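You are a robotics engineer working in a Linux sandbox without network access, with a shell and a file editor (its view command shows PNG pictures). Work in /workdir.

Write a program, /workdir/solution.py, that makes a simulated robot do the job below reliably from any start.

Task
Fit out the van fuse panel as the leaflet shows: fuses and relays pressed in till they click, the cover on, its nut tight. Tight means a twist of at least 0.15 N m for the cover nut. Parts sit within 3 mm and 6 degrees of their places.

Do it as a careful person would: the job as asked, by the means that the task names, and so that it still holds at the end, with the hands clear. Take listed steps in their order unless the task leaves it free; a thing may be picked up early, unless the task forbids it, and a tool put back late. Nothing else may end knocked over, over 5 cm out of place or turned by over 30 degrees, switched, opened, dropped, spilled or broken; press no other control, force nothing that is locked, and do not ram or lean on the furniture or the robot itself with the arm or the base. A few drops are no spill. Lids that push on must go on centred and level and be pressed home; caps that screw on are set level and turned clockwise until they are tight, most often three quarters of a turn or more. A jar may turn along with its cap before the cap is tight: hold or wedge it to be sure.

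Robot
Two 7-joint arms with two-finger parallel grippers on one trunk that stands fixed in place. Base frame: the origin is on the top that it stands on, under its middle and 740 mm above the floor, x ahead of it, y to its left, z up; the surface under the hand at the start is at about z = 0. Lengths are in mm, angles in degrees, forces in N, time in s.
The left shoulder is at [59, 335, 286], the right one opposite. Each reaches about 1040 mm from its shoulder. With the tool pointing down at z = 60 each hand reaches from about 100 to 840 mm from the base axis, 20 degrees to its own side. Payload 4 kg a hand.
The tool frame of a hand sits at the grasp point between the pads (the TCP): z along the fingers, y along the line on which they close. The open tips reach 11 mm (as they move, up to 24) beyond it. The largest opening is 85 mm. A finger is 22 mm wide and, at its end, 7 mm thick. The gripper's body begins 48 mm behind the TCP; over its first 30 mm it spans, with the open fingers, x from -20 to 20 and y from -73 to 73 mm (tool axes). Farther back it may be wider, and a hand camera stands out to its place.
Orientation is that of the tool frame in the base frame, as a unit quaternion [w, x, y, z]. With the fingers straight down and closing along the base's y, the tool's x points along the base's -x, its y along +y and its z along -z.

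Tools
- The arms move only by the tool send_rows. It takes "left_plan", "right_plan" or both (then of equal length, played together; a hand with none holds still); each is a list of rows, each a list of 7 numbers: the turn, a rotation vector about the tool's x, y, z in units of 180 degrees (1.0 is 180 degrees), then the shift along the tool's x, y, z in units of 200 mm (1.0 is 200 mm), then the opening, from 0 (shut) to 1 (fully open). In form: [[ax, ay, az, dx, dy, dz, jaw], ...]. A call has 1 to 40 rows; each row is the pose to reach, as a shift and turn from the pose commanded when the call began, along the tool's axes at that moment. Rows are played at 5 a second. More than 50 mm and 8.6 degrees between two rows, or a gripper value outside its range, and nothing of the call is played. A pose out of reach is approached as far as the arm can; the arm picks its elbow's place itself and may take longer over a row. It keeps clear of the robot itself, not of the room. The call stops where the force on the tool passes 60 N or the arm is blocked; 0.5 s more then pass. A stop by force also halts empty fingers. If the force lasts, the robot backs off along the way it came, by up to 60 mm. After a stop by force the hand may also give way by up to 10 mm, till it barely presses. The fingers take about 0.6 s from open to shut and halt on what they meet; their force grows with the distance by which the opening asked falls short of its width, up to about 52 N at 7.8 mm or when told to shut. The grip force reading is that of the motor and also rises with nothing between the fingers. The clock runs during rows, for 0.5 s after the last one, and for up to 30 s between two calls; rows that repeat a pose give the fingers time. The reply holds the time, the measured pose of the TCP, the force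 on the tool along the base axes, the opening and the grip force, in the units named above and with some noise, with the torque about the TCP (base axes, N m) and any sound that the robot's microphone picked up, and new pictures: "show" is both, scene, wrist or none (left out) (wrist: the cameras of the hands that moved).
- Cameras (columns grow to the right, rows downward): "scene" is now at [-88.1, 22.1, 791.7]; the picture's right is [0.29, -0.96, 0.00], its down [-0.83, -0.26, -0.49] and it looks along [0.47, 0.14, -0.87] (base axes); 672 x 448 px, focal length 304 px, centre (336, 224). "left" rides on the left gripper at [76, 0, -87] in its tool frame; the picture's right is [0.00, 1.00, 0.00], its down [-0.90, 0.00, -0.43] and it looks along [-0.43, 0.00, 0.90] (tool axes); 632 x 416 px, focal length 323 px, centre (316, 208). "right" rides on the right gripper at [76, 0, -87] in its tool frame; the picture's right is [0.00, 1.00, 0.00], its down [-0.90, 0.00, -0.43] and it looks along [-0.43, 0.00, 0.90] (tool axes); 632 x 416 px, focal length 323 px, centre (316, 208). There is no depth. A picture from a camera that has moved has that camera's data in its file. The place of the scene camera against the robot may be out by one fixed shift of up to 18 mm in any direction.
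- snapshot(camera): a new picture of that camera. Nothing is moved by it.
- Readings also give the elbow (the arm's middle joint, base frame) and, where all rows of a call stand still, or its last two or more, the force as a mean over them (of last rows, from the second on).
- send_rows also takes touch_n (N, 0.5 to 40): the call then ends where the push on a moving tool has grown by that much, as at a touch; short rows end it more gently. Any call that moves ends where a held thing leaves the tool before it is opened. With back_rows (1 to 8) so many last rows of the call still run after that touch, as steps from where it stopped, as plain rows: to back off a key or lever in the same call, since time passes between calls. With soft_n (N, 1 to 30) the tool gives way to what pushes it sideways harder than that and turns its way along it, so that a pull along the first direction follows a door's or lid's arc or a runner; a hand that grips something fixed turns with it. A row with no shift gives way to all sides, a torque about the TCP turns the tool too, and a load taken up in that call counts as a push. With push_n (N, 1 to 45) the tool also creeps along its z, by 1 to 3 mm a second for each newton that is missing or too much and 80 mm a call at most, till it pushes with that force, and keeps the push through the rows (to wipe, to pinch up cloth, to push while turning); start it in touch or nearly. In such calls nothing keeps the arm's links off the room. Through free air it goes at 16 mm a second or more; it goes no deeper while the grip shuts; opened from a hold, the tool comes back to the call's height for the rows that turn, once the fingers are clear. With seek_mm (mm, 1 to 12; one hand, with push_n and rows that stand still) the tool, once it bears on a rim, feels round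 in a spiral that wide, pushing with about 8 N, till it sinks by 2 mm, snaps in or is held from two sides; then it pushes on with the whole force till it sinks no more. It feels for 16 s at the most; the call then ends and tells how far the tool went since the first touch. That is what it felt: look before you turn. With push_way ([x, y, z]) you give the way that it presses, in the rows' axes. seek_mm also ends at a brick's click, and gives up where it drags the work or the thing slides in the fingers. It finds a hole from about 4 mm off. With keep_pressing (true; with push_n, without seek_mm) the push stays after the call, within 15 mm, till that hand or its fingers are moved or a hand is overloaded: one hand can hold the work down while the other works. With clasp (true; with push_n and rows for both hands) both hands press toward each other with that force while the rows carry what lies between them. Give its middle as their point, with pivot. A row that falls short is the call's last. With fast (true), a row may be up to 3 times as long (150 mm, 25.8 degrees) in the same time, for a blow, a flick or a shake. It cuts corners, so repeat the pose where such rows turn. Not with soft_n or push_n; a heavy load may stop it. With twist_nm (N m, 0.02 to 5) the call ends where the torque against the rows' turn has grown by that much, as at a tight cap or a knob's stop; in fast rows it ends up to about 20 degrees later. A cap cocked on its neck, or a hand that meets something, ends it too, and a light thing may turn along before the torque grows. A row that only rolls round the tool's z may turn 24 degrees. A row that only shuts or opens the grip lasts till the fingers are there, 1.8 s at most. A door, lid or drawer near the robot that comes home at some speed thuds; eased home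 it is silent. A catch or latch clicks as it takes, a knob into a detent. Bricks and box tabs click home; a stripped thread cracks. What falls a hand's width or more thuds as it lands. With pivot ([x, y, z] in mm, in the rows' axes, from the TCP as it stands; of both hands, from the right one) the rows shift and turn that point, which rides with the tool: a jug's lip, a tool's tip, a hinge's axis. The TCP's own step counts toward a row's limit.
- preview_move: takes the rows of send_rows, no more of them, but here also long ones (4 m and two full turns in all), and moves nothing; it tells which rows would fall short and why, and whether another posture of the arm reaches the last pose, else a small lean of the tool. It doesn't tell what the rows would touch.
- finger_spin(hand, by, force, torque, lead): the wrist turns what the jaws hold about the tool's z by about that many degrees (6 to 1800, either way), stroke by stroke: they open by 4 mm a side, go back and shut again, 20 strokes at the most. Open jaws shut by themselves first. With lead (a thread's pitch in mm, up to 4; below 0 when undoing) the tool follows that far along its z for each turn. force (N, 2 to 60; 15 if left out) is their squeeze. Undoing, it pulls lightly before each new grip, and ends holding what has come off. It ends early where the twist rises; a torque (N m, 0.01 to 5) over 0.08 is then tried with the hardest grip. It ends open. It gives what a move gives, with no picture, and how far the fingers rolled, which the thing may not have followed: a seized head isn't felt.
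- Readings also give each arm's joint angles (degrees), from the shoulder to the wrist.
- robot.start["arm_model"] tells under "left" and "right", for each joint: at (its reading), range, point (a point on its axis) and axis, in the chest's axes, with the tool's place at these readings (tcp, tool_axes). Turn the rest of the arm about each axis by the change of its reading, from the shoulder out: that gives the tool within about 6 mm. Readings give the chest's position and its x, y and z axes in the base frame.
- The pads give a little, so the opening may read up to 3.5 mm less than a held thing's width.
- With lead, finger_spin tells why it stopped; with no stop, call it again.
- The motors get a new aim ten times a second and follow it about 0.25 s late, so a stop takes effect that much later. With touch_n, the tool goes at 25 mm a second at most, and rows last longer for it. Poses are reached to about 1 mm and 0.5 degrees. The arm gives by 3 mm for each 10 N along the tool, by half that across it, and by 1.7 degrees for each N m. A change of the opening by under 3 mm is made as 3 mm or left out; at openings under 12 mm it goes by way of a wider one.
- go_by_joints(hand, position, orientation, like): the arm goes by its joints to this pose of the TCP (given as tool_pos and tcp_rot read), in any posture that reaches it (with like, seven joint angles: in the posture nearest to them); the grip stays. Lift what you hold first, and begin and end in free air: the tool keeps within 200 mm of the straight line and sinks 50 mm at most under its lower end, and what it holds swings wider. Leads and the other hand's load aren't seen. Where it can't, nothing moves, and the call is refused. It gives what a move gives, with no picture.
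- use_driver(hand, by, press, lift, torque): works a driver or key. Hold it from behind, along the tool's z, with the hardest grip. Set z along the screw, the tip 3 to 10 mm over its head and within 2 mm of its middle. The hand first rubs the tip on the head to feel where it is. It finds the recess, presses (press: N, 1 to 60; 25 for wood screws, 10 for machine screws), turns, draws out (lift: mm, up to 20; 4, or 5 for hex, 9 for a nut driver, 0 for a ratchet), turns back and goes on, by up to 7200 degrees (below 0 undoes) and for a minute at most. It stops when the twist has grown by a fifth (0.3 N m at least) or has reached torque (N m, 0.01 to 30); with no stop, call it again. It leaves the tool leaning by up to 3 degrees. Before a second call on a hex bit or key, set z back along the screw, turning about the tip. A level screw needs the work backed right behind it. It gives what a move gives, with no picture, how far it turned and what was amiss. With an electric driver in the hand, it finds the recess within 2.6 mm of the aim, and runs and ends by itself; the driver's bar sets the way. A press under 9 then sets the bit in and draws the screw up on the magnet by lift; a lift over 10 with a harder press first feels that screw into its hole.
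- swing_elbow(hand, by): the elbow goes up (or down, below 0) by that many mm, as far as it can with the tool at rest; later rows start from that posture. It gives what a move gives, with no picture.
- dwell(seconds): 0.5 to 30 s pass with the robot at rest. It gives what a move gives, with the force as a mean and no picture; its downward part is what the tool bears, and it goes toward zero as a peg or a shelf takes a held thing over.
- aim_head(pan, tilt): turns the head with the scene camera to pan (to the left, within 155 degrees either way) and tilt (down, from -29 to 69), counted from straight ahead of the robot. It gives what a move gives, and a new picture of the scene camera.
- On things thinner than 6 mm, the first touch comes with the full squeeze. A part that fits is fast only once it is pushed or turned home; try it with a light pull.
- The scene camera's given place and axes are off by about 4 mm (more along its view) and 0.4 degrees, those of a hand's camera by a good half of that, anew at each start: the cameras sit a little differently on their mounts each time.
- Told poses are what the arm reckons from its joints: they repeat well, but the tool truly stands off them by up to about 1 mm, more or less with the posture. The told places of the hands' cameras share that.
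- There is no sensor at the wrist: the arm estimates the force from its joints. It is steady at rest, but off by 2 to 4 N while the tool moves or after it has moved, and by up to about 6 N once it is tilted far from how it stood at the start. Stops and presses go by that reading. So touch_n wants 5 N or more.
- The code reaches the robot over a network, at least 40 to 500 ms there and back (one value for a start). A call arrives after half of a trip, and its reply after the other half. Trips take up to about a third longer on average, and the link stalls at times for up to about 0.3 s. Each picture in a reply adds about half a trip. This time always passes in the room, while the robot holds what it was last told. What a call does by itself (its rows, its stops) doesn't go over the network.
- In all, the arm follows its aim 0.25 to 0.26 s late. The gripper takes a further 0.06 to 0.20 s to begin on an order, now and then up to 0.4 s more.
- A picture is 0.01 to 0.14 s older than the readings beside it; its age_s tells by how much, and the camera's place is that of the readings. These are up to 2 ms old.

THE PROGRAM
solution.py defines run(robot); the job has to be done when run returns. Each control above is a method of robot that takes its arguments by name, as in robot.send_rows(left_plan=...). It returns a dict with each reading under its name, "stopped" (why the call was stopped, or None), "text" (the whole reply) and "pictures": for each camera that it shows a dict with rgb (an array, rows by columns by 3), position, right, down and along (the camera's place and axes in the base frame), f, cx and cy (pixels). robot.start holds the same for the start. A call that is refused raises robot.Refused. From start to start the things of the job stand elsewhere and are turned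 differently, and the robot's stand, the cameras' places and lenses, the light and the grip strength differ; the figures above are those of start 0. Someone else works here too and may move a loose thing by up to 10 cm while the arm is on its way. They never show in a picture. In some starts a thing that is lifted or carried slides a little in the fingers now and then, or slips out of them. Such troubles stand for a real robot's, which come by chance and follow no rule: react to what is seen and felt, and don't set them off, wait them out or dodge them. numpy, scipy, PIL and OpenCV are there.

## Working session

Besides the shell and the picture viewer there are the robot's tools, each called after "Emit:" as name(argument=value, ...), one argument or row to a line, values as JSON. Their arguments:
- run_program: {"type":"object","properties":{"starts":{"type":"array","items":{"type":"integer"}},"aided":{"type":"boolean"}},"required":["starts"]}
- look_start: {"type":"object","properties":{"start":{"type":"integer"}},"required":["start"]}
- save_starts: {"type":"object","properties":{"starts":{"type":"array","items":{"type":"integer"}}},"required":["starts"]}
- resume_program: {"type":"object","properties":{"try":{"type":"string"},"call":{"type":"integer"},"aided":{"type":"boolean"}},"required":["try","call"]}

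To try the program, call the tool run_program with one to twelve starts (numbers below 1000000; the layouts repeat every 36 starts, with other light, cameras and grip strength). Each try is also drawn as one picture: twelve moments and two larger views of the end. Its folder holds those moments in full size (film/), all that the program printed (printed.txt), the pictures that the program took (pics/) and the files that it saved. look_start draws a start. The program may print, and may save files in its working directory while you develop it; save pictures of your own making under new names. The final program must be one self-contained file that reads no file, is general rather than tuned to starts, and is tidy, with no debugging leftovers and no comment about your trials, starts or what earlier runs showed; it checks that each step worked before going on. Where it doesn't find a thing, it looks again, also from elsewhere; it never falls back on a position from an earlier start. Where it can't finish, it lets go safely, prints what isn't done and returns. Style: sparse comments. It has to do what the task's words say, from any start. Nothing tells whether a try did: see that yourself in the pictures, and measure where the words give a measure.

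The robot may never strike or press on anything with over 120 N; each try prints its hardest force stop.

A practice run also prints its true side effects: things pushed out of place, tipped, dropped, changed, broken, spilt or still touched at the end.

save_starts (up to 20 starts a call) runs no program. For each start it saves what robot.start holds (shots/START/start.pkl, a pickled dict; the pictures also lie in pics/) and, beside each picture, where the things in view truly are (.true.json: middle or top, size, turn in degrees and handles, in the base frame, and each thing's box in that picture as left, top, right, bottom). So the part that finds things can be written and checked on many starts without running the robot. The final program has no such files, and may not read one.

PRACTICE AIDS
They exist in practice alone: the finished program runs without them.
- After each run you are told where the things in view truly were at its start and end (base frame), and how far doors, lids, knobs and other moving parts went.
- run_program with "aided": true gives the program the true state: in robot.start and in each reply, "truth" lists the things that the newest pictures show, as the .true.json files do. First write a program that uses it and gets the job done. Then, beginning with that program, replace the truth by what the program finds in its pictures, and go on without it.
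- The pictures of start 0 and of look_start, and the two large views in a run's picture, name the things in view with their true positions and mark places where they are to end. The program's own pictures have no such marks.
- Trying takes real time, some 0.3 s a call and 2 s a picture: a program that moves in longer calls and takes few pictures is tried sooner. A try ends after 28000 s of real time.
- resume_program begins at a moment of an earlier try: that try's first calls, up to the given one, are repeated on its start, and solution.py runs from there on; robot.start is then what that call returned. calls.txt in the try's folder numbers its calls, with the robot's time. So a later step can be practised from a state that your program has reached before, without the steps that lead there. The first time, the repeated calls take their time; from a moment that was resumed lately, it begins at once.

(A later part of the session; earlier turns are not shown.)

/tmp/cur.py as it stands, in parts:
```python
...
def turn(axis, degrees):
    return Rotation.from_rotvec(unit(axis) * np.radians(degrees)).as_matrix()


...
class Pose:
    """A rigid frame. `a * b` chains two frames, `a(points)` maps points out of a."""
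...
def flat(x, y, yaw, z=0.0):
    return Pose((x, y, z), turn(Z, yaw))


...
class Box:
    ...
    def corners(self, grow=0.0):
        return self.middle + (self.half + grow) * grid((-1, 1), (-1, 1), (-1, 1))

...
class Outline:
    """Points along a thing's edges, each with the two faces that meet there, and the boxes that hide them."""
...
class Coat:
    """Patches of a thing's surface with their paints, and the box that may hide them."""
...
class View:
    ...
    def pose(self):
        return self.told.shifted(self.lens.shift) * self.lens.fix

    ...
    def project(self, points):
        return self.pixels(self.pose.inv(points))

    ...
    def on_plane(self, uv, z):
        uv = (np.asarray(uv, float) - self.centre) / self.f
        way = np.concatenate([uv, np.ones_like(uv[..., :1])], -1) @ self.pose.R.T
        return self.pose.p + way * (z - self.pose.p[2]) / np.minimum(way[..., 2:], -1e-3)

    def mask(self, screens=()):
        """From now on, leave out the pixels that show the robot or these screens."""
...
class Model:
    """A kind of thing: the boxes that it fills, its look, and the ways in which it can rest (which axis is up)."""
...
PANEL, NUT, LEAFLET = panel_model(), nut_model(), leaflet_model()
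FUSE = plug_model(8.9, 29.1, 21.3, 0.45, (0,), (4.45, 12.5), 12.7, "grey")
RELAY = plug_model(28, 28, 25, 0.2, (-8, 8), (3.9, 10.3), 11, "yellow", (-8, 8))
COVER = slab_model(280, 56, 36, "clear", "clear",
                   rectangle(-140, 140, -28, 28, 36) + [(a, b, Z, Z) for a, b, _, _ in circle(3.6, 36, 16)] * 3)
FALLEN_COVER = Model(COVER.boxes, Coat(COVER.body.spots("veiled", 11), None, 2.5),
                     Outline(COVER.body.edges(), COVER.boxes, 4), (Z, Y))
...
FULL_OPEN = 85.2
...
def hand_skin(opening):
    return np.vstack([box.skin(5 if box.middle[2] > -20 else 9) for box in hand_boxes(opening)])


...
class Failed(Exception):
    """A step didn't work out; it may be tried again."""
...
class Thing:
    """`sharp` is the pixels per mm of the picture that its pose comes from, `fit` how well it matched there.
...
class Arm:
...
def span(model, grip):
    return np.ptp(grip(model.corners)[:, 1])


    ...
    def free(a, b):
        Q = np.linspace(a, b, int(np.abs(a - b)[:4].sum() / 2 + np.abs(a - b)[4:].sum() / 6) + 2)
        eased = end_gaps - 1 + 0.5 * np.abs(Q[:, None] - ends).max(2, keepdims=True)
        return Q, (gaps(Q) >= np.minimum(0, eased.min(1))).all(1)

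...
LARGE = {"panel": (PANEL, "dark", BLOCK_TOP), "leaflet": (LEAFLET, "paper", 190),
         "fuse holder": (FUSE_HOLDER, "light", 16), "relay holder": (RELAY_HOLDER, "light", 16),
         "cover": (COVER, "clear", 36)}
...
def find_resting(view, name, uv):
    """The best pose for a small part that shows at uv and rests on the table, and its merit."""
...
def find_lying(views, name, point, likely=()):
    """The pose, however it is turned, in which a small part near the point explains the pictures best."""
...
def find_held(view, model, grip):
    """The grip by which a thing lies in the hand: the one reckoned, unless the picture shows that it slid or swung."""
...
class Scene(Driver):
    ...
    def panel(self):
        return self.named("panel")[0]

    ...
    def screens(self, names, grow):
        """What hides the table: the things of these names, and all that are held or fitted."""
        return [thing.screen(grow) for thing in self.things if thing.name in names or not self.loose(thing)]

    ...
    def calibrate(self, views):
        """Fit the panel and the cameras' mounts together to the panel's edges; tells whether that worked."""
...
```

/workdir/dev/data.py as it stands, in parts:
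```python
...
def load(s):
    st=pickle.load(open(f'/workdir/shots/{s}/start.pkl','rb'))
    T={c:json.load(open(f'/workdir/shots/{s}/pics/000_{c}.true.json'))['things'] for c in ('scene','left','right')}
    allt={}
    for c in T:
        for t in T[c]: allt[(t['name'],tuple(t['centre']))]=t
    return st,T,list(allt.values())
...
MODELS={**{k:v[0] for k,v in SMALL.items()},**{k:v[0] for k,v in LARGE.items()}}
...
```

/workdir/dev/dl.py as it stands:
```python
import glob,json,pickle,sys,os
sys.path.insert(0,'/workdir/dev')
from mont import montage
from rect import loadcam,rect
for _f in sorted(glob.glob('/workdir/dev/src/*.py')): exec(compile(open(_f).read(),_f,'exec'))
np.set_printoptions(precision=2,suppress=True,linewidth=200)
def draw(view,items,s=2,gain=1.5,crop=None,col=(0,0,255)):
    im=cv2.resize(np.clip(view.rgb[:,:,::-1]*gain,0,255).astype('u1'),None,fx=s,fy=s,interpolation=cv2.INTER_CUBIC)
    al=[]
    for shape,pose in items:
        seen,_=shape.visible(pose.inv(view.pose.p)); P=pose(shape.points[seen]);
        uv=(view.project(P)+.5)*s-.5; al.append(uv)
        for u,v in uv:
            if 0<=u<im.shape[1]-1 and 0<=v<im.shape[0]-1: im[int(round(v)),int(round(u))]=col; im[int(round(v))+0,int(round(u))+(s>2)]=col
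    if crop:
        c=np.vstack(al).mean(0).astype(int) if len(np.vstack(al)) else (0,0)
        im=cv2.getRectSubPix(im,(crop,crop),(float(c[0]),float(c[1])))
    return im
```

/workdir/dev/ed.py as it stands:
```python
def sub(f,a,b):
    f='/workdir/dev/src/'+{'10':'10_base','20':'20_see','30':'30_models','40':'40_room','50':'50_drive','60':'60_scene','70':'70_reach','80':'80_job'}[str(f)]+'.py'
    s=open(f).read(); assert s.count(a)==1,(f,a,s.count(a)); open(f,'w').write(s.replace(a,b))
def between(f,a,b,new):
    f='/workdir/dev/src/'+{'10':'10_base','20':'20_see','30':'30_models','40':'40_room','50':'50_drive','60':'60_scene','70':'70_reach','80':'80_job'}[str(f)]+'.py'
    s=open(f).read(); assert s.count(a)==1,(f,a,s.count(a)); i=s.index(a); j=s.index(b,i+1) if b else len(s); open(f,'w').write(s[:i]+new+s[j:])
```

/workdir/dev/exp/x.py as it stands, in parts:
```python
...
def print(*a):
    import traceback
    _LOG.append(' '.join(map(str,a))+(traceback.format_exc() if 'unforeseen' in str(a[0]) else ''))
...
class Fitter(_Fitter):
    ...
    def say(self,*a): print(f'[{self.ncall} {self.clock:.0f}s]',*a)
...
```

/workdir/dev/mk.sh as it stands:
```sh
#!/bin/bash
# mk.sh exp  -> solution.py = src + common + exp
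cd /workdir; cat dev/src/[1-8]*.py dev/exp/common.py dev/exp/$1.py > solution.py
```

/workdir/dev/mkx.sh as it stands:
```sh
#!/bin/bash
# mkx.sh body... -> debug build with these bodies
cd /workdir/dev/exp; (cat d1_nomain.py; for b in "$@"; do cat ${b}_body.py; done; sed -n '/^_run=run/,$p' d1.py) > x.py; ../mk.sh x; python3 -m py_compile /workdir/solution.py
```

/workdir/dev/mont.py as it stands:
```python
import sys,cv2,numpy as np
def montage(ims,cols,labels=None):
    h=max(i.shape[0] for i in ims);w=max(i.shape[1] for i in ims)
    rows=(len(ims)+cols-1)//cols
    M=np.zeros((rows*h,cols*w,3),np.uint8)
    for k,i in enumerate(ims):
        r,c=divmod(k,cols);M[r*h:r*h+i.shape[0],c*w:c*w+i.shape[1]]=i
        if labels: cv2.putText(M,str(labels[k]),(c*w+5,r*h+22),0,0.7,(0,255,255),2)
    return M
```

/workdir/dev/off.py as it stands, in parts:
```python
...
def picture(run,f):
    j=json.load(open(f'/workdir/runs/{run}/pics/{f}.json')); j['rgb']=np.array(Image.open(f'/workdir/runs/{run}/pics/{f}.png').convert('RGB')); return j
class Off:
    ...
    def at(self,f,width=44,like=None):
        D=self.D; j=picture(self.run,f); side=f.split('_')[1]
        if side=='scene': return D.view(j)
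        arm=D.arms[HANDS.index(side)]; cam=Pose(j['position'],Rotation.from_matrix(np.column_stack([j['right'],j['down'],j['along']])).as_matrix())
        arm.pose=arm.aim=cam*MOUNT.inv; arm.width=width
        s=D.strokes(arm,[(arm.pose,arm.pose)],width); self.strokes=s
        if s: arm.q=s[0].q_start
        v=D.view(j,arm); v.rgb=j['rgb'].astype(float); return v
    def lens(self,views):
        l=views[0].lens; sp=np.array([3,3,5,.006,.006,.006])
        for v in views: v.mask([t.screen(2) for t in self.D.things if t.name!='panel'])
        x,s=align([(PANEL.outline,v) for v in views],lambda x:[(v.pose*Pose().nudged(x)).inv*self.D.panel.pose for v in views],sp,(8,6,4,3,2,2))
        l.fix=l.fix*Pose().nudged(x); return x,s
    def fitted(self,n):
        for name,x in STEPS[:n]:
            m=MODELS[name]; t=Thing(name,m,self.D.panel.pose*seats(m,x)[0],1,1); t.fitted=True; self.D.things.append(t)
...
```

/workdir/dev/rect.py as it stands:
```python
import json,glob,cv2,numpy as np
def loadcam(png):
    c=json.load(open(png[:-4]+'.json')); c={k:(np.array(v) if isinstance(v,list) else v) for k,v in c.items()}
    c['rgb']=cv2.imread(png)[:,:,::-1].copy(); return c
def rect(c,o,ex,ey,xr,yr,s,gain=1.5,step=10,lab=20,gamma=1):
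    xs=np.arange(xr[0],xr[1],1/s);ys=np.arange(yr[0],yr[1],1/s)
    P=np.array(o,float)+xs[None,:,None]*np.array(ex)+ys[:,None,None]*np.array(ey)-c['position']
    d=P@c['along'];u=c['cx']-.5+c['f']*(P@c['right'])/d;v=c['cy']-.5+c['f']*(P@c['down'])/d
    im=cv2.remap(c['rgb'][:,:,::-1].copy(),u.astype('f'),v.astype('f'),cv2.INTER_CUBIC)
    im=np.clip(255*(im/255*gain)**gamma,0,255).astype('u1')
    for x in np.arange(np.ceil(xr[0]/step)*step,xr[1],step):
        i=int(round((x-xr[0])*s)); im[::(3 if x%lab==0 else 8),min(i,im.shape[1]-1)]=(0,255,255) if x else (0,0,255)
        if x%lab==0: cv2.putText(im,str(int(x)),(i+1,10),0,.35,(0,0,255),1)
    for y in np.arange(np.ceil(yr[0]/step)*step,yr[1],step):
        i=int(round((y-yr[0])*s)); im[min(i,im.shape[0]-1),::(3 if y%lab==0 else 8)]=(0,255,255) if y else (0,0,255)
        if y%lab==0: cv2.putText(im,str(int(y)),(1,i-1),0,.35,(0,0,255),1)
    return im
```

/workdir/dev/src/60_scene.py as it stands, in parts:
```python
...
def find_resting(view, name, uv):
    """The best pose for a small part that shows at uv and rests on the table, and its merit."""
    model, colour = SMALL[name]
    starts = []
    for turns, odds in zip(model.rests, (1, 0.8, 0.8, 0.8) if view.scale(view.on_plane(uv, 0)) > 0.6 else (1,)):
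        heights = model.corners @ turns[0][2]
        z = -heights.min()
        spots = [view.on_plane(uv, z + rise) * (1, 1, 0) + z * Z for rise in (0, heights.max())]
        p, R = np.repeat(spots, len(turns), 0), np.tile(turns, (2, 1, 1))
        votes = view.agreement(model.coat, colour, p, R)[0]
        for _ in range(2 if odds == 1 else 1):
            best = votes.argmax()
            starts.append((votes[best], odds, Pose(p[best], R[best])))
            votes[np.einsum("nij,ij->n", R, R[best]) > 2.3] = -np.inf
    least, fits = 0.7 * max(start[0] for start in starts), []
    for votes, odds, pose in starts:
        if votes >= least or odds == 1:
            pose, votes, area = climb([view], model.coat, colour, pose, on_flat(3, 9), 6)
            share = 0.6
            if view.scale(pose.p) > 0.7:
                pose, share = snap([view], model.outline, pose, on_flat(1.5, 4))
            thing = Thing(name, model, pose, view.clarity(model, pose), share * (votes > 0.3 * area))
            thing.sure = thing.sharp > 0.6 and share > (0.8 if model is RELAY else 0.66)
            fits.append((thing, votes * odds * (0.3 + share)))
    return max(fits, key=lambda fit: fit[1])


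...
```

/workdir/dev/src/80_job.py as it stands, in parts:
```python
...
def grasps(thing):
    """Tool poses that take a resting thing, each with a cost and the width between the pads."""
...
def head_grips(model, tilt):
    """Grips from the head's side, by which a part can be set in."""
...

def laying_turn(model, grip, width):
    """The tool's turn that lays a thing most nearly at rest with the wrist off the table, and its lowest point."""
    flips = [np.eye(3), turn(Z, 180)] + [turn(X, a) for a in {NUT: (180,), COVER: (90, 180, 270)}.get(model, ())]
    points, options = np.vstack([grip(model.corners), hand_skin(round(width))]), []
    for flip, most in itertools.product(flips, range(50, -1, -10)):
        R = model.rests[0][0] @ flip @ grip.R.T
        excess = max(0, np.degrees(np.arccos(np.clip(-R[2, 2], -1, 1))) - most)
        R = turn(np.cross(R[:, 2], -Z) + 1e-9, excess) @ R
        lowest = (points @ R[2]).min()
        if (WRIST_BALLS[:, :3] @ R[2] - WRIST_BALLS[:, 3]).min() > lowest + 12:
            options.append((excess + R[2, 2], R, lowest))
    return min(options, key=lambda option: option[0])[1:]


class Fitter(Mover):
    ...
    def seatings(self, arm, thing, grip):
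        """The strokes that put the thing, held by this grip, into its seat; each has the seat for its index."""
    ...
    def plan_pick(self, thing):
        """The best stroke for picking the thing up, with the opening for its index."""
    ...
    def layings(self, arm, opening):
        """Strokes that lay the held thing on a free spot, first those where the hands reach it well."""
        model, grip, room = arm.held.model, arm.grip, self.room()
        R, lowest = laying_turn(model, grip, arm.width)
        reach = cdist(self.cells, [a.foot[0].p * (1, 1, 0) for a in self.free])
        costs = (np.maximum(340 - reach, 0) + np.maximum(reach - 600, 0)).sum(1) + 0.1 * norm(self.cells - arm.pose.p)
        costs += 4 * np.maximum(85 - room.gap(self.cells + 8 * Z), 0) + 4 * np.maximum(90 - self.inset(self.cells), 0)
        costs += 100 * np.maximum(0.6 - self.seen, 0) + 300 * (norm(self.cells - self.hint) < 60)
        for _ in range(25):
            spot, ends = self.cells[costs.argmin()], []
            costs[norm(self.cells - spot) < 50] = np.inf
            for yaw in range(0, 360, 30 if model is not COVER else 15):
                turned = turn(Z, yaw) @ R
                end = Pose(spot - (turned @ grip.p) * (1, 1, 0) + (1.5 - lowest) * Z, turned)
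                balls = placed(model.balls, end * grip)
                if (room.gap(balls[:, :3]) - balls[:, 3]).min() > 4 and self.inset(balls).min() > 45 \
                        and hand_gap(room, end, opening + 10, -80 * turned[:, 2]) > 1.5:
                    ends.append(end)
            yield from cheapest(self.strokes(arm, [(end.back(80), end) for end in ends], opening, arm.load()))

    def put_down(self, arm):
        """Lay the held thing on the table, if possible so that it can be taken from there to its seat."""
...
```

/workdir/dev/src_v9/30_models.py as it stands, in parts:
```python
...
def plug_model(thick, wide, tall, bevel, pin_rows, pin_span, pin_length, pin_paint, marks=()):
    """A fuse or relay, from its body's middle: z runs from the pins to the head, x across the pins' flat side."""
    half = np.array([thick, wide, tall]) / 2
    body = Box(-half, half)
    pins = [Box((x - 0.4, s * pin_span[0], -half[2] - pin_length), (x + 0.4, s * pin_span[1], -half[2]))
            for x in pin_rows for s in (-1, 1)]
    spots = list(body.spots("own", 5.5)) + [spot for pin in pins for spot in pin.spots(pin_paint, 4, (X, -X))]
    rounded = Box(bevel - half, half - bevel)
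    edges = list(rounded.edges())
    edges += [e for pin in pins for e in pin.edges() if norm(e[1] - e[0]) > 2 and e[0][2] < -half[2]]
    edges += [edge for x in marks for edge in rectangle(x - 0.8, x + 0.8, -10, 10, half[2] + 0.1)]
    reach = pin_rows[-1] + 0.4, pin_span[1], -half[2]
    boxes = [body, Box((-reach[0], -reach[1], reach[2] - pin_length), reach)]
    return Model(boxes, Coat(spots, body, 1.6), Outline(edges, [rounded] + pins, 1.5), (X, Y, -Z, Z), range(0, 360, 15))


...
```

```bash
cd /workdir/dev; export OMP_NUM_THREADS=1 OPENBLAS_NUM_THREADS=1; python3 - <<'EOF'
import json
from data import *
t=load(159%36)
print(type(t),len(t))
EOF
cat data.py | head -60; cat > t38.py <<'EOF'
from off import *
np.set_printoptions(precision=1,suppress=True,linewidth=160)
# panel: first yellow at (366,302), yaw -135 -> x=-72
P=flat(366+72*np.cos(np.radians(-135)),302+72*np.sin(np.radians(-135)),-135)
O=Off('054_start159',P,[Thing('leaflet',LEAFLET,flat(605,-18,-137),1,1),Thing('cover',COVER,flat(364,89,-152),1,1)]); D=O.D
print(O.lens([O.at(f) for f in ('003_left','010_left','013_left')]))
O.fitted(1); D.slot=-48
vs=[O.at(f,60) for f in ('108_left','111_left','117_left')]
pt=vs[1].on_plane(np.array([320,180.]),15); print(pt)
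for v in vs: v.mask(D.screens((),1))
t=find_lying(vs,'green fuse',pt); print(t.pose.p,t.pose.R.round(2),t.fit,t.sharp)
D.things.append(t)
plan=D.plan_pick(t); grip=plan.end.inv*t.pose
print('plan',plan.cost,plan.end.p,plan.end.R.round(2),'\ngrip',grip.p,grip.R.round(2))
arm=plan.arm; arm.held,arm.grip=t,grip
for f in ('124_left','126_left'):
    v=O.at(f,7); print(f,arm.pose.p,arm.pose.R.round(2),'tilt',np.degrees(np.arccos(-arm.pose.R[2,2])))
    print('seatings',[(round(s.cost),np.degrees(np.arccos(-s.end.R[2,2])).round()) for s in D.seatings(arm,t,arm.grip)][:3])
    v.mask(); g=find_held(v,FUSE,arm.grip); print(' grip',g.p,np.degrees(Pose(R=g.R@grip.R.T).rotvec)); arm.grip=g
print('seatings',[(round(s.cost),np.degrees(np.arccos(-s.end.R[2,2])).round()) for s in D.seatings(arm,t,arm.grip)][:3])
R,low=laying_turn(FUSE,arm.grip,7); print(R.round(2),low,(hand_skin(31)@R[2]).min())
import pickle; pickle.dump((grip.p,grip.R),open('/tmp/grip159.pkl','wb'))
EOF
python3 t38.py
```

```text
<class 'tuple'> 3
from dl import *
exec(open('/workdir/dev/exp/common.py').read())
def load(s):
    st=pickle.load(open(f'/workdir/shots/{s}/start.pkl','rb'))
    T={c:json.load(open(f'/workdir/shots/{s}/pics/000_{c}.true.json'))['things'] for c in ('scene','left','right')}
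    allt={}
    for c in T:
        for t in T[c]: allt[(t['name'],tuple(t['centre']))]=t
    return st,T,list(allt.values())
def panel_guess(things):
    h=[t for t in things if t['name']=='fuse holder']; r=[t for t in things if t['name']=='relay holder']
    return h,r
class Rob:
    class Refused(Exception): pass
def setup(s,cls=None):
    S,T,A=load(s); r=Rob(); r.start=S; D=(cls or Scene)(r)
    V=[D.view(S['pictures'][c],a) for c,a in zip(('scene','left','right'),[None]+D.arms)]
    return D,V,[true_thing(t) for t in A]
def yawerr(a,b,sym): return (yaw_of(a)-yaw_of(b)+sym/2)%sym-sym/2
def boxes(im,v,things,col,s=1):
    for t in things:
        bs=t.model.boxes
        if t.model is LEAFLET: segs=[(np.array((x,y,0.)),np.array((x,38,265.))) for x in(-210,210) for y in(-96,96)]+[(np.array((-210,y,z)),np.array((210,y,z))) for y,z in((96,0.),(-96,0.),(38,265.))]
        else: segs=[e[:2] for b in (bs if t.model in(FUSE,RELAY) else [t.model.body]) for e in b.edges()]
        for a,b in segs:
            P=t.pose(np.array([a,b]))
            if v.pose.inv(P)[:,2].min()<20: continue
            uv=((v.project(P)+.5)*s-.5)*16
            cv2.line(im,*[tuple(int(c) for c in np.clip(u,-99999,99999)) for u in uv],col,1,cv2.LINE_AA,4)
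    return im
def pic(v,s=1): return cv2.resize(np.clip(v.colour[:,:,::-1]*110,0,255).astype('u1'),None,fx=s,fy=s,interpolation=cv2.INTER_CUBIC)
MODELS={**{k:v[0] for k,v in SMALL.items()},**{k:v[0] for k,v in LARGE.items()}}
class Replay:
    def __init__(self,run,cls=None):
        d=(glob.glob(f'/workdir/runs/{run}')+glob.glob(f'/workdir/runs/{run}*'))[0]; self.s=int(d.split('start')[-1]); self.rec=pickle.load(open(d+'/records.pkl','rb'))
        r=Rob(); r.start=load(self.s%36)[0]; self.D=(cls or Fitter)(r)
    def at(self,i,fixes=None):
        r=self.rec[i]; D=self.D; D.things=[]
        for t in r['things']:
            x=Thing(t['name'],MODELS[t['name']],Pose(*t['pose']),t['sharp'],t['fit']); x.fitted=t['fitted']; x.studied=t.get('studied',False); D.things.append(x)
        for l,f in zip([D.head]+[a.lens for a in D.arms],fixes or r['fixes']): l.fix=Pose(*f)
        D.head.shift=r.get('shift',np.zeros(3))
        for a,s in zip(D.arms,r['arms']):
            a.q,a.pose,a.width=s['q'],Pose(*s['pose']),s['width']; a.aim=a.pose; a.held=None if s['held'] is None else D.things[s['held']]; a.grip=s['grip'] and Pose(*s['grip'])
        if r['table'] is not None and D.cells is None and i>5:
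            D.table=r['table']; D.cells=CELLS[D.inset(CELLS)>0]; D.seen=np.zeros(len(D.cells))
        D.slot=r['slot']; pic=dict(r['pic']); pic['rgb']=cv2.imdecode(pic['rgb'],1)
        v=D.view(pic,r['arm'] and D.arms[HANDS.index(r['arm'])]); v.truth=r['truth']; v.n=r['n']; v.raw=Pose(pic['position'],v.told.R); return v
(array([-6.4, -1.5,  2.2, -0. ,  0. ,  0. ]), np.float64(0.5708304077725953))
[520.  343.4  15. ]
[518.6 339.8  14.6] [[-1.  -0.  -0.2]
 [ 0.2  0.  -1. ]
 [ 0.  -1.   0. ]] 0.7897930615784033 1.655714031843649
plan 62.59044584666686 [521.4 352.8  37.8] [[ 0.2  1.  -0.1]
 [ 0.8 -0.2 -0.5]
 [-0.5 -0.  -0.9]] 
grip [ 0.2  0.  26.8] [[-0.   0.5 -0.9]
 [-1.   0.  -0. ]
 [ 0.   0.9  0.5]]
124_left [352.9 283.7 140.2] [[ 0.7 -0.7 -0.2]
 [-0.7 -0.7  0.2]
 [-0.3 -0.  -1. ]] tilt 15.348704478188052
seatings []
 grip [ 0.5  0.  27. ] [-0. 12. -0.]
126_left [356.8 278.7 143.6] [[ 0.5 -0.7 -0.5]
 [-0.5 -0.7  0.5]
 [-0.7 -0.  -0.8]] tilt 41.258273434590016
seatings []
 grip [ 0.5  0.  27. ] [-0. 12. -0.]
seatings []
[[ 0.7 -0.5  0.6]
 [-0.7 -0.4  0.5]
 [-0.  -0.8 -0.6]] -32.30925733209844 -33.92739326945613
```

```bash
cd /workdir/dev; export OMP_NUM_THREADS=1 OPENBLAS_NUM_THREADS=1; cat > t39.py <<'EOF'
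from off import *
np.set_printoptions(precision=2,suppress=True,linewidth=160)
P=flat(366+72*np.cos(np.radians(-135)),302+72*np.sin(np.radians(-135)),-135)
O=Off('054_start159',P,[Thing('leaflet',LEAFLET,flat(605,-18,-137),1,1),Thing('cover',COVER,flat(364,89,-152),1,1)]); D=O.D
vs=[O.at(f) for f in ('003_left','010_left','013_left')]
print(D.calibrate(vs+[O.at('031_scene')]),D.panel.pose.p,D.arms[0].lens.fix.p)
O.fitted(1); D.slot=-48
for f in '086 089 091 094 097 099 108 111 117 124 126'.split():
    v=O.at(f+'_left',60); a=D.arms[0]; print(f,a.pose.p,'z',a.pose.R[:,2],'y',a.pose.R[:,1],'tilt',np.degrees(np.arccos(-a.pose.R[2,2])).round(1))
for fs in (('108_left','111_left'),('108_left','111_left','117_left'),('117_left',)):
    vs=[O.at(f,60) for f in fs]
    for v in vs: v.mask(D.screens((),1))
    t=find_lying(vs,'green fuse',np.array([519,340,15.])); print(fs,t.pose.p,t.pose.R[2],t.fit,t.sharp)
for f in ('108_left','111_left','117_left'):
    v=O.at(f,60); v.mask(D.screens(LARGE,3)); t=find_resting(v,'green fuse',v.project(np.array([519,340,15.])))[0]; print(f,t.pose.p,t.pose.R[2],t.pose.R[:,2],t.fit,t.sharp,t.sure)
ims=[]
for f in ('124_left','126_left'):
    im=picture(O.run,f)['rgb'][180:330,260:380,::-1]; ims.append(cv2.resize(im,None,fx=6,fy=6,interpolation=cv2.INTER_CUBIC))
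cv2.imwrite('/workdir/view/a.png',np.hstack(ims))
EOF
python3 t39.py
```

```text
True [314.79 253.47  -0.  ] [-1.38  0.29  1.3 ]
086 [428.53 387.27  98.01] z [-0.04 -0.3  -0.95] y [-0.13 -0.94  0.3 ] tilt 17.5
089 [519.44 436.28 104.24] z [-0. -0. -1.] y [-0.36 -0.93  0.  ] tilt 0.1
091 [491.43 444.06 101.92] z [-0. -0. -1.] y [-0. -1.  0.] tilt 0.1
094 [530.75 465.99 102.27] z [ 0. -0. -1.] y [-0.87  0.5  -0.  ] tilt 0.1
097 [529.47 421.74 102.47] z [-0.  0. -1.] y [ 0.87  0.5  -0.  ] tilt 0.2
099 [519.44 436.08 104.09] z [-0.  0. -1.] y [0.37 0.93 0.  ] tilt 0.1
108 [504.67 335.06 110.28] z [ 0.19  0.02 -0.98] y [0.97 0.14 0.19] tilt 11.1
111 [511.68 288.63 106.59] z [ 0.08  0.49 -0.87] y [ 0.99 -0.16  0.  ] tilt 30.1
117 [530.22 394.44 106.15] z [-0.09 -0.49 -0.87] y [ 0.98 -0.18 -0.  ] tilt 30.0
124 [352.92 283.72 140.22] z [-0.18  0.19 -0.96] y [-0.71 -0.71 -0.  ] tilt 15.3
126 [356.79 278.66 143.56] z [-0.46  0.47 -0.75] y [-0.71 -0.7  -0.  ] tilt 41.3
('108_left', '111_left') [520.82 340.26  14.55] [-0.  1. -0.] 0.7782758970634412 1.644456065854123
('108_left', '111_left', '117_left') [520.61 340.67  14.55] [ 0.  1. -0.] 0.7677130020995511 1.6460264154449633
('117_left',) [522.89 349.2   20.99] [ 0.01 -0.78  0.63] 0.7757091094618258 1.647059496586495
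108_left [520.59 340.3   14.55] [0. 1. 0.] [0.16 0.99 0.  ] 0.5397540721489538 1.6449999859976487 False
111_left [521.62 340.76  14.55] [0. 1. 0.] [-0.17 -0.99  0.  ] 0.7021276595744681 1.5665557938247119 True
117_left [522.37 350.92  23.35] [0. 0. 1.] [0. 0. 1.] 0.7240342231386382 1.6702639888792847 True
```

View /workdir/view/a.png

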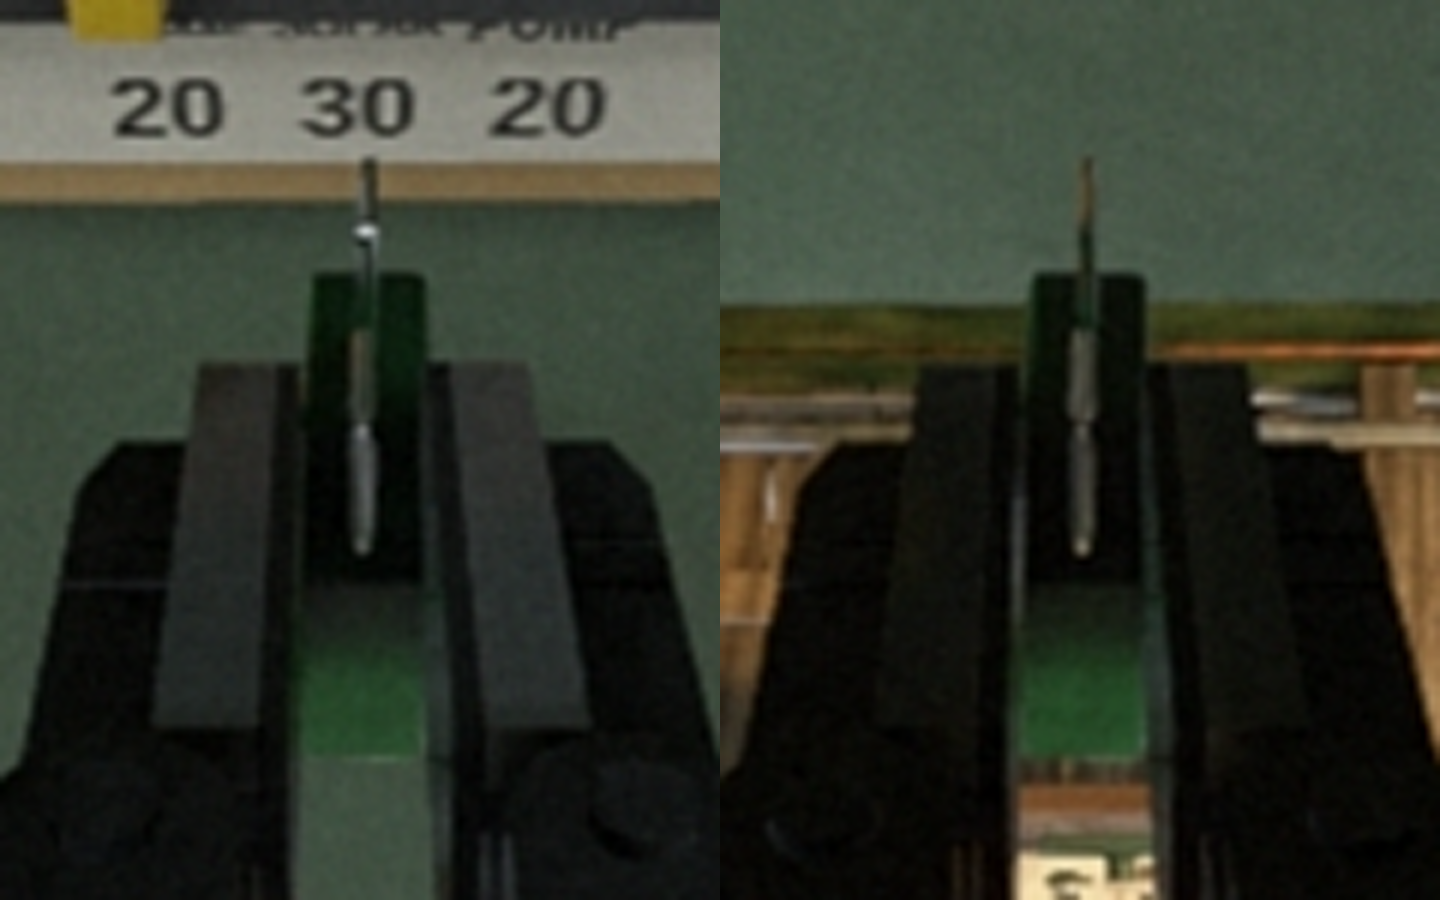

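```bash
cd /workdir/dev; export OMP_NUM_THREADS=1 OPENBLAS_NUM_THREADS=1; cp -r src src_v10; cat > t40.py <<'EOF'
from off import *
import sys
np.set_printoptions(precision=1,suppress=True,linewidth=160)
rng=np.random.default_rng(int(sys.argv[1]))
scenes=[('054_start159',flat(314.8,253.5,-135),flat(605,-18,-137),flat(364,89,-152)),
        ('054_start161',flat(245,-200,-90),flat(631,-154,-91),flat(395,-328,-120)),
        ('054_start188',flat(195,-150,-90),flat(538,-26,-85),flat(292,-193,-88))]
bad=0;n=0
for run,P,L,C in scenes:
    O=Off(run,P,[Thing('leaflet',LEAFLET,L,1,1)]); D=O.D; D.seen[:]=1
    for name in ('green fuse','relay','nut','cover'):
        m=MODELS[name]; G=[]
        rests=FALLEN_COVER.rests if m is COVER else m.rests
        for turns in rests:
            R=turns[0]; t=Thing(name,m,Pose((0,0,-(m.corners@R[2]).min()),R)); G+=[e.inv*t.pose for c,e,w in grasps(t)]
        if m is not COVER: G+=[g for tl in (0,15,30) for g in head_grips(m,tl)]*10
        res=[]
        for k in range(int(sys.argv[2])):
            g=G[rng.integers(len(G))]
            if m is not COVER and rng.random()<0.6:
                g=Pose(g.p+(rng.uniform(-6,6),0,rng.uniform(-4,4)),turn(Y,rng.uniform(-40,40))@g.R)
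            arm=D.free[rng.integers(len(D.free))]
            t=Thing(name,m,arm.pose*g); D.things.append(t); arm.held,arm.grip,arm.width=t,g,span(m,g)-1
            if m is not COVER: D.things.append(Thing('cover',COVER,C,1,1))
            t0=time.time(); s=next(D.layings(arm,min(arm.width+14,FULL_OPEN)),None); n+=1
            if s is None: bad+=1; print('NONE',run,name,arm.name,g.p,g.R.round(1).tolist(),round(time.time()-t0,1))
            else: res.append(((s.end*g)(m.corners)[:,2].min(),np.degrees(np.arccos(-s.end.R[2,2].clip(-1,1)))))
            arm.held=None; arm.width=60; D.things=[x for x in D.things if x is not t and x.name!='cover']
        res=np.array(res); print(run,name,'drop height max',res[:,0].max(),'median',np.median(res[:,0]),'tilt max',res[:,1].max(),flush=True)
print(bad,'of',n)
EOF
time python3 t40.py 0 14 2>&1 | tail -60; cat dl.py | head -20
```

```text
NONE 054_start159 green fuse right [-19.3   0.   11.4] [[0.0, 0.5, 0.9], [1.0, 0.0, 0.0], [0.0, 0.9, -0.5]] 1.3
NONE 054_start159 green fuse right [-20.8   0.   22.9] [[0.0, -0.3, -1.0], [1.0, 0.0, 0.0], [0.0, -1.0, 0.3]] 1.3
054_start159 green fuse drop height max 13.182666192563405 median 1.500000000000003 tilt max 50.000000000000014
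NONE 054_start159 relay right [10.   0.  18.5] [[0.0, 1.0, -0.3], [1.0, 0.0, 0.0], [0.0, -0.3, -1.0]] 1.3
054_start159 relay drop height max 22.355192381027525 median 1.5 tilt max 50.00000000000001
054_start159 nut drop height max 12.971438667561046 median 1.5 tilt max 50.00000000000001
054_start159 cover drop height max 1.5000000000000142 median 1.500000000000006 tilt max 29.999999999999993
NONE 054_start161 green fuse right [-7.7  0.  24.1] [[0.0, -0.7, -0.7], [-1.0, 0.0, 0.0], [0.0, 0.7, -0.7]] 0.3
NONE 054_start161 green fuse right [-12.6   0.   27.3] [[0.0, -0.3, -1.0], [1.0, 0.0, 0.0], [0.0, -1.0, 0.3]] 0.3
NONE 054_start161 green fuse left [ 6.8  0.  24.6] [[0.0, 0.4, -0.9], [1.0, 0.0, 0.0], [0.0, -0.9, -0.4]] 0.3
054_start161 green fuse drop height max 17.511478794188385 median 1.5000000000000018 tilt max 50.00000000000001
NONE 054_start161 relay left [ 9.1  0.  21.9] [[0.0, -0.4, 0.9], [-1.0, 0.0, 0.0], [0.0, -0.9, -0.4]] 0.3
NONE 054_start161 relay left [16.4  0.  16.2] [[0.0, -0.5, 0.9], [-1.0, 0.0, 0.0], [0.0, -0.9, -0.5]] 0.3
NONE 054_start161 relay right [-7.1  0.  20.1] [[0.0, 0.7, 0.7], [1.0, 0.0, 0.0], [0.0, 0.7, -0.7]] 0.3
NONE 054_start161 relay left [-20.9   0.   11.8] [[0.0, 0.5, 0.9], [1.0, 0.0, 0.0], [0.0, 0.9, -0.5]] 0.3
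054_start161 relay drop height max 1.5000000000000107 median 1.5 tilt max 50.00000000000001
054_start161 nut drop height max 5.067824014975013 median 1.5 tilt max 50.0
054_start161 cover drop height max 1.5000000000000142 median 1.500000000000007 tilt max 29.999999999999993
NONE 054_start188 green fuse right [-15.4   0.   19. ] [[0.0, 1.0, -0.1], [1.0, 0.0, 0.0], [0.0, -0.1, -1.0]] 0.4
NONE 054_start188 green fuse right [ 0.   0.  26.2] [[0.0, 1.0, -0.0], [1.0, 0.0, 0.0], [0.0, -0.0, -1.0]] 0.4
NONE 054_start188 green fuse left [-20.4   0.   19.8] [[0.0, 0.1, 1.0], [-1.0, 0.0, 0.0], [0.0, -1.0, 0.1]] 0.3
NONE 054_start188 green fuse right [ 7.2  0.  27.5] [[0.0, -0.5, 0.9], [-1.0, 0.0, 0.0], [0.0, -0.9, -0.5]] 0.4
NONE 054_start188 green fuse right [24.7  0.  24.7] [[0.0, 0.4, 0.9], [-1.0, 0.0, 0.0], [0.0, -0.9, 0.4]] 0.4
NONE 054_start188 green fuse left [ 0.4  0.  22.3] [[0.0, 0.8, -0.6], [1.0, 0.0, 0.0], [0.0, -0.6, -0.8]] 0.3
NONE 054_start188 green fuse left [-6.8  0.  24. ] [[0.0, -1.0, 0.2], [-1.0, 0.0, 0.0], [0.0, -0.2, -1.0]] 0.3
NONE 054_start188 green fuse right [-30.3   0.   17.8] [[0.0, -0.5, -0.9], [1.0, 0.0, 0.0], [0.0, -0.9, 0.5]] 0.4
NONE 054_start188 green fuse left [-4.8  0.  25. ] [[0.0, 1.0, 0.1], [-1.0, 0.0, 0.0], [0.0, -0.1, 1.0]] 0.3
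NONE 054_start188 green fuse left [-5.8  0.  26.7] [[0.0, 0.9, 0.5], [-1.0, 0.0, 0.0], [0.0, -0.5, 0.9]] 0.3
054_start188 green fuse drop height max 1.5 median 1.4999999999999987 tilt max 50.00000000000001
NONE 054_start188 relay right [-15.5   0.   18.6] [[0.0, 0.4, -0.9], [-1.0, 0.0, 0.0], [0.0, 0.9, 0.4]] 0.3
NONE 054_start188 relay right [-21.1   0.   24.5] [[0.0, 0.9, -0.5], [-1.0, 0.0, 0.0], [0.0, 0.5, 0.9]] 0.4
054_start188 relay drop height max 1.500000000000007 median 1.5 tilt max 50.00000000000001
NONE 054_start188 nut right [-8.7  0.  16.9] [[0.9, -0.5, 0.0], [0.0, 0.0, 1.0], [-0.5, -0.9, 0.0]] 0.3
054_start188 nut drop height max 2.063326269111448 median 1.5000000000000009 tilt max 50.0
054_start188 cover drop height max 1.5000000000000124 median 1.5000000000000058 tilt max 29.999999999999993
23 of 168
import glob,json,pickle,sys,os
sys.path.insert(0,'/workdir/dev')
from mont import montage
from rect import loadcam,rect
for _f in sorted(glob.glob('/workdir/dev/src/*.py')): exec(compile(open(_f).read(),_f,'exec'))
np.set_printoptions(precision=2,suppress=True,linewidth=200)
def draw(view,items,s=2,gain=1.5,crop=None,col=(0,0,255)):
    im=cv2.resize(np.clip(view.rgb[:,:,::-1]*gain,0,255).astype('u1'),None,fx=s,fy=s,interpolation=cv2.INTER_CUBIC)
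    al=[]
    for shape,pose in items:
        seen,_=shape.visible(pose.inv(view.pose.p)); P=pose(shape.points[seen]);
        uv=(view.project(P)+.5)*s-.5; al.append(uv)
        for u,v in uv:
            if 0<=u<im.shape[1]-1 and 0<=v<im.shape[0]-1: im[int(round(v)),int(round(u))]=col; im[int(round(v))+0,int(round(u))+(s>2)]=col
    if crop:
        c=np.vstack(al).mean(0).astype(int) if len(np.vstack(al)) else (0,0)
        im=cv2.getRectSubPix(im,(crop,crop),(float(c[0]),float(c[1])))
    return im
real	0m19.780s
user	0m19.672s
sys	0m0.071s
```

```bash
cd /workdir/dev; export OMP_NUM_THREADS=1 OPENBLAS_NUM_THREADS=1; cat > e.py <<'EOF'
from ed import *
between(80,'def laying_turn(','    for flip, most in','''def laying_turn(model, grip, openings):
    """The tool's turn that lays a thing most nearly at rest with the wrist off the table, and its lowest point."""
    flips = [turn(Z, a) for a in range(0, 360, 90 if model is RELAY else 180)]
    flips += [turn(X, a) for a in {NUT: (180,), COVER: (90, 180, 270)}.get(model, ())]
    points, options = np.vstack([grip(model.corners), *(hand_skin(round(opening)) for opening in openings)]), []
''')
sub(80,'R, lowest = laying_turn(model, grip, arm.width)','R, lowest = laying_turn(model, grip, (arm.width, opening + 10))')
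EOF
python3 e.py; time python3 t40.py 0 14 2>&1 | tail -30;  python3 t40.py 1 80 2>&1 | tail -30; grep -n "rests" src/*.py
```

```text
054_start159 green fuse drop height max 13.471595248185826 median 1.5000000000000044 tilt max 50.000000000000014
054_start159 relay drop height max 22.355192381027525 median 1.5 tilt max 50.00000000000001
054_start159 nut drop height max 12.971438667561046 median 1.5 tilt max 50.00000000000001
054_start159 cover drop height max 1.5000000000000142 median 1.500000000000006 tilt max 29.999999999999993
054_start161 green fuse drop height max 17.511478794188385 median 2.1818285971419513 tilt max 50.00000000000001
054_start161 relay drop height max 14.060827370103777 median 1.5 tilt max 50.00000000000001
054_start161 nut drop height max 5.067824014975013 median 1.5 tilt max 50.0
054_start161 cover drop height max 1.5000000000000142 median 1.500000000000007 tilt max 29.999999999999993
054_start188 green fuse drop height max 9.615891569019245 median 4.063045484530724 tilt max 50.000000000000014
054_start188 relay drop height max 4.370460389847665 median 1.5000000000000027 tilt max 50.00000000000001
054_start188 nut drop height max 15.862736125277834 median 1.5000000000000013 tilt max 50.0
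054_start188 cover drop height max 1.5000000000000124 median 1.5000000000000058 tilt max 29.999999999999993
0 of 168
054_start159 green fuse drop height max 17.664667507751908 median 1.803051061714112 tilt max 50.000000000000014
054_start159 relay drop height max 22.25701266132937 median 1.5000000000000036 tilt max 50.00000000000001
054_start159 nut drop height max 21.90416573629996 median 1.5000000000000018 tilt max 50.00000000000001
054_start159 cover drop height max 1.5000000000000213 median 1.5000000000000058 tilt max 30.000000000000004
054_start161 green fuse drop height max 19.863911901353347 median 3.6026430454415834 tilt max 50.000000000000014
054_start161 relay drop height max 21.302255943106935 median 1.5 tilt max 50.000000000000014
054_start161 nut drop height max 17.064539171702176 median 1.5000000000000027 tilt max 50.00000000000001
054_start161 cover drop height max 1.5000000000000213 median 1.5 tilt max 30.000000000000004
054_start188 green fuse drop height max 18.621425065346383 median 1.971484734344589 tilt max 50.000000000000014
054_start188 relay drop height max 18.060827370103773 median 1.5000000000000027 tilt max 50.000000000000014
054_start188 nut drop height max 22.672575602886056 median 1.500000000000003 tilt max 50.00000000000001
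054_start188 cover drop height max 1.5000000000000142 median 1.5 tilt max 29.999999999999993
0 of 960
src/30_models.py:6:    def __init__(self, boxes, coat, outline=None, rests=(Z,), turns=range(0, 180, 10)):
src/30_models.py:14:        self.rests = [[turn(Z, yaw) @ frame((0, 0, 0), up, np.roll(up, -1)).R.T for yaw in turns] for up in rests]
src/60_scene.py:43:    turns = np.array(model.rests[0])
src/60_scene.py:82:    for turns in np.array(FALLEN_COVER.rests) if len(seeds) else ():
src/60_scene.py:108:    """The best pose for a small part that shows at uv and rests on the table, and its merit."""
src/60_scene.py:111:    for turns, odds in zip(model.rests, (1, 0.8, 0.8, 0.8) if view.scale(view.on_plane(uv, 0)) > 0.6 else (1,)):
src/60_scene.py:163:    ups = [sign * turns[0][2] for turns in model.rests for sign in (1, -1)]
src/80_job.py:80:        R = model.rests[0][0] @ flip @ grip.R.T
real	0m9.809s
user	0m9.753s
sys	0m0.059s
```

```bash
cd /workdir/dev; cat src/[1-8]*.py > /workdir/solution.py; grep -nE '^.{121,}$' /workdir/solution.py; python3 -m py_compile /workdir/solution.py; rm -rf /workdir/__pycache__
```

```text
(no output)
```

Emit:
run_program(
  starts=[159],
)

```text
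start 159: the program ran to its end; ended at 1187 s after 397 calls; force stops 0; side effects: none; picture: runs/055_start159/film.png
truly, at the start (base frame, mm): fuse cover middle [364.0, 89.0, 18.0], turned -152.0 degrees; yellow fuse middle [707.0, 633.0, 5.0], turned -176.0 degrees; green fuse middle [402.0, 622.0, 5.0], turned 112.0 degrees; yellow fuse middle [309.0, 432.0, 5.0], turned -65.0 degrees; orange fuse middle [427.0, 531.0, 5.0], turned -124.0 degrees; red fuse middle [505.0, 208.0, 5.0], turned -97.0 degrees; blue fuse middle [592.0, 253.0, 5.0], turned -167.0 degrees; plug-in relay middle [111.0, 227.0, 14.0], turned -153.0 degrees; plug-in relay middle [173.0, -32.0, 14.0], turned -134.0 degrees; cover nut middle [203.0, 271.0, 7.0], turned -7.0 degrees; brown fuse middle [537.0, 523.0, 20.0], turned -135.0 degrees; fuse holder middle [537.0, 523.0, 8.0], turned -135.0 degrees; leaflet middle [605.0, -18.0, 133.0], turned -137.0 degrees; relay holder middle [106.0, 92.0, 8.0], turned -135.0 degrees
truly, at the end (base frame, mm): fuse cover middle [315.0, 251.0, 44.0], turned -135.0 degrees; yellow fuse middle [331.0, 268.0, 34.0], turned -135.0 degrees; green fuse middle [348.0, 285.0, 34.0], turned 45.0 degrees; yellow fuse middle [365.0, 302.0, 34.0], turned -135.0 degrees; orange fuse middle [297.0, 234.0, 34.0], turned 45.0 degrees; red fuse middle [280.0, 217.0, 34.0], turned 45.0 degrees; blue fuse middle [263.0, 200.0, 34.0], turned 45.0 degrees; plug-in relay middle [236.0, 171.0, 37.0], turned 45.0 degrees; plug-in relay middle [394.0, 330.0, 37.0], turned -135.0 degrees; cover nut middle [315.0, 251.0, 69.0], turned 34.0 degrees; brown fuse middle [537.0, 523.0, 20.0], turned -135.0 degrees; fuse holder middle [537.0,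 523.0, 8.0], turned -135.0 degrees
something fell from the left hand; trying again
the yellow fuse has left the left hand; looking for it
the yellow fuse has left the left hand; looking for it
the relay has left the right hand; looking for it
go_by_joints was refused: it found no way there; nothing moved; trying again
The panel is fitted out.
```

```bash
cd /workdir/dev; export OMP_NUM_THREADS=1 OPENBLAS_NUM_THREADS=1; cat > e.py <<'EOF'
from ed import *
sub(30,'''    return Model(boxes, Coat(spots, body, 1.6), Outline(edges, [rounded] + pins, 1.5), (X, Y, -Z, Z), range(0, 360, 15))
''','''    rests = (X, Y, -Z, Z) if len(pin_rows) > 1 else (X, Y, -Z)
    return Model(boxes, Coat(spots, body, 1.6), Outline(edges, [rounded] + pins, 1.5), rests, range(0, 360, 15))
''')
sub(60,'''            thing.sure = thing.sharp > 0.6 and share > (0.8 if model is RELAY else 0.66)
''','''            thing.sure = thing.sharp > 0.6 and share > (0.8 if model is RELAY else 0.66)
            thing.sure &= model is not FUSE or odds == 1  # seen edge-on, a fuse fits in several ways
''')
EOF
python3 e.py; python3 t39.py | tail -4; cat exp/d3_body.py | head -40; sed -n '/^_run=run/,$p' exp/d1.py; diff <(sed '/^_run=run/,$d' exp/d1.py) exp/d1_nomain.py | head
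```

```text
('117_left',) [522.89 349.2   20.99] [ 0.01 -0.78  0.63] 0.7757091094618258 1.647059496586495
108_left [520.59 340.3   14.55] [0. 1. 0.] [0.16 0.99 0.  ] 0.5397540721489538 1.6449999859976487 False
111_left [521.62 340.76  14.55] [0. 1. 0.] [-0.17 -0.99  0.  ] 0.7021276595744681 1.5665557938247119 False
117_left [520.9  341.25  14.55] [0. 1. 0.] [0.19 0.98 0.  ] 0.6037920815767822 1.5641078623850078 False
_Fitter2=Fitter
INJECT=('fuse','relay','nut')
class Fitter(_Fitter2):
    due=None; phase=None
    def fit(self,name,slot):
        self.dice=getattr(self,'dice',None) or np.random.default_rng(int(abs(self.robot.start['pictures']['scene']['rgb'].astype(int).sum())))
        self.armed=any(k in name for k in INJECT) and (name,slot) not in getattr(self,'had',[]); self.had=getattr(self,'had',[])+[(name,slot)]
        self.due=None; super().fit(name,slot)
    def grasp(self,plan,thing):
        super().grasp(plan,thing)
        if self.armed: self.armed=False; self.due=self.dice.choice(['swing','insert_swing','hover','low'],p=[.3,.35,.25,.1]); self.phase='swing'
    def insert(self,stroke,t):
        self.phase='insert_swing'
        if self.due=='swing': self.due='insert_swing'
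        super().insert(stroke,t)
    def drop(self,arm):
        self.say('DROP',self.due,arm.held.name,arm.held.pose.p,'panel frame',self.panel.pose.inv(arm.held.pose.p)); self.due=None
        jaw=arm.jaw; self.move(arm,jaw=arm.width+8,hold=2); self.move(arm,jaw=jaw,hold=3)
        raise Failed('something fell')
    def swing(self,arm,q,target=None):
        if arm.held and self.due==self.phase and self.due and target is not None:
            super().swing(arm,arm.q+(q-arm.q)*self.dice.uniform(0.15,0.98)); self.drop(arm)
        return super().swing(arm,q,target)
    def gauge(self,arm):
        if self.due in('hover','insert_swing') and self.phase=='insert_swing': self.drop(arm)
        return super().gauge(arm)
    def enter(self,arm,*a):
        if self.due: self.drop(arm)
        return super().enter(arm,*a)
_run=run
def run(robot):
    try: _run(robot)
    finally:
        pickle.dump(Fitter.records,open('records.pkl','wb')); pickle.dump(Fitter.swings,open('swings.pkl','wb')); open('log.txt','w').write('\n'.join(_LOG)+'\n')
        builtins.print(sum('trying again' in l for l in _LOG),'retries;',_LOG[-1][:200])
11c11
<     clock=0; ncall=0; truth=[]
---
>     clock=0; ncall=0; truth=[]; swings=[]
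13c13,17
<         try: r=super().call(control,**a)
---
>         now=_time.process_time(); idle=min(30,now-getattr(self,'cpu',now)); before=self.clock; qs=[x.q for x in self.arms]
>         try:
>             try: r=super().call(control,**a)
```

```bash
cd /workdir/dev; cat > exp/d7_body.py <<'EOF'
_Fitter7=Fitter
class Fitter(_Fitter7):
    def fit(self,name,slot):
        self.armed=name!='cover'; super().fit(name,slot)
    def insert(self,stroke,t):
        if self.armed:
            self.armed=False; arm=stroke.arm; self.say('FORCED put down; grip',arm.grip.p,arm.grip.R.round(1).tolist())
            return_=self.put_down(arm); self.say('   tool z',arm.pose.R[:,2]); raise Failed('forced')
        super().insert(stroke,t)
EOF
./mkx.sh d7
```

```text
(no output)
```

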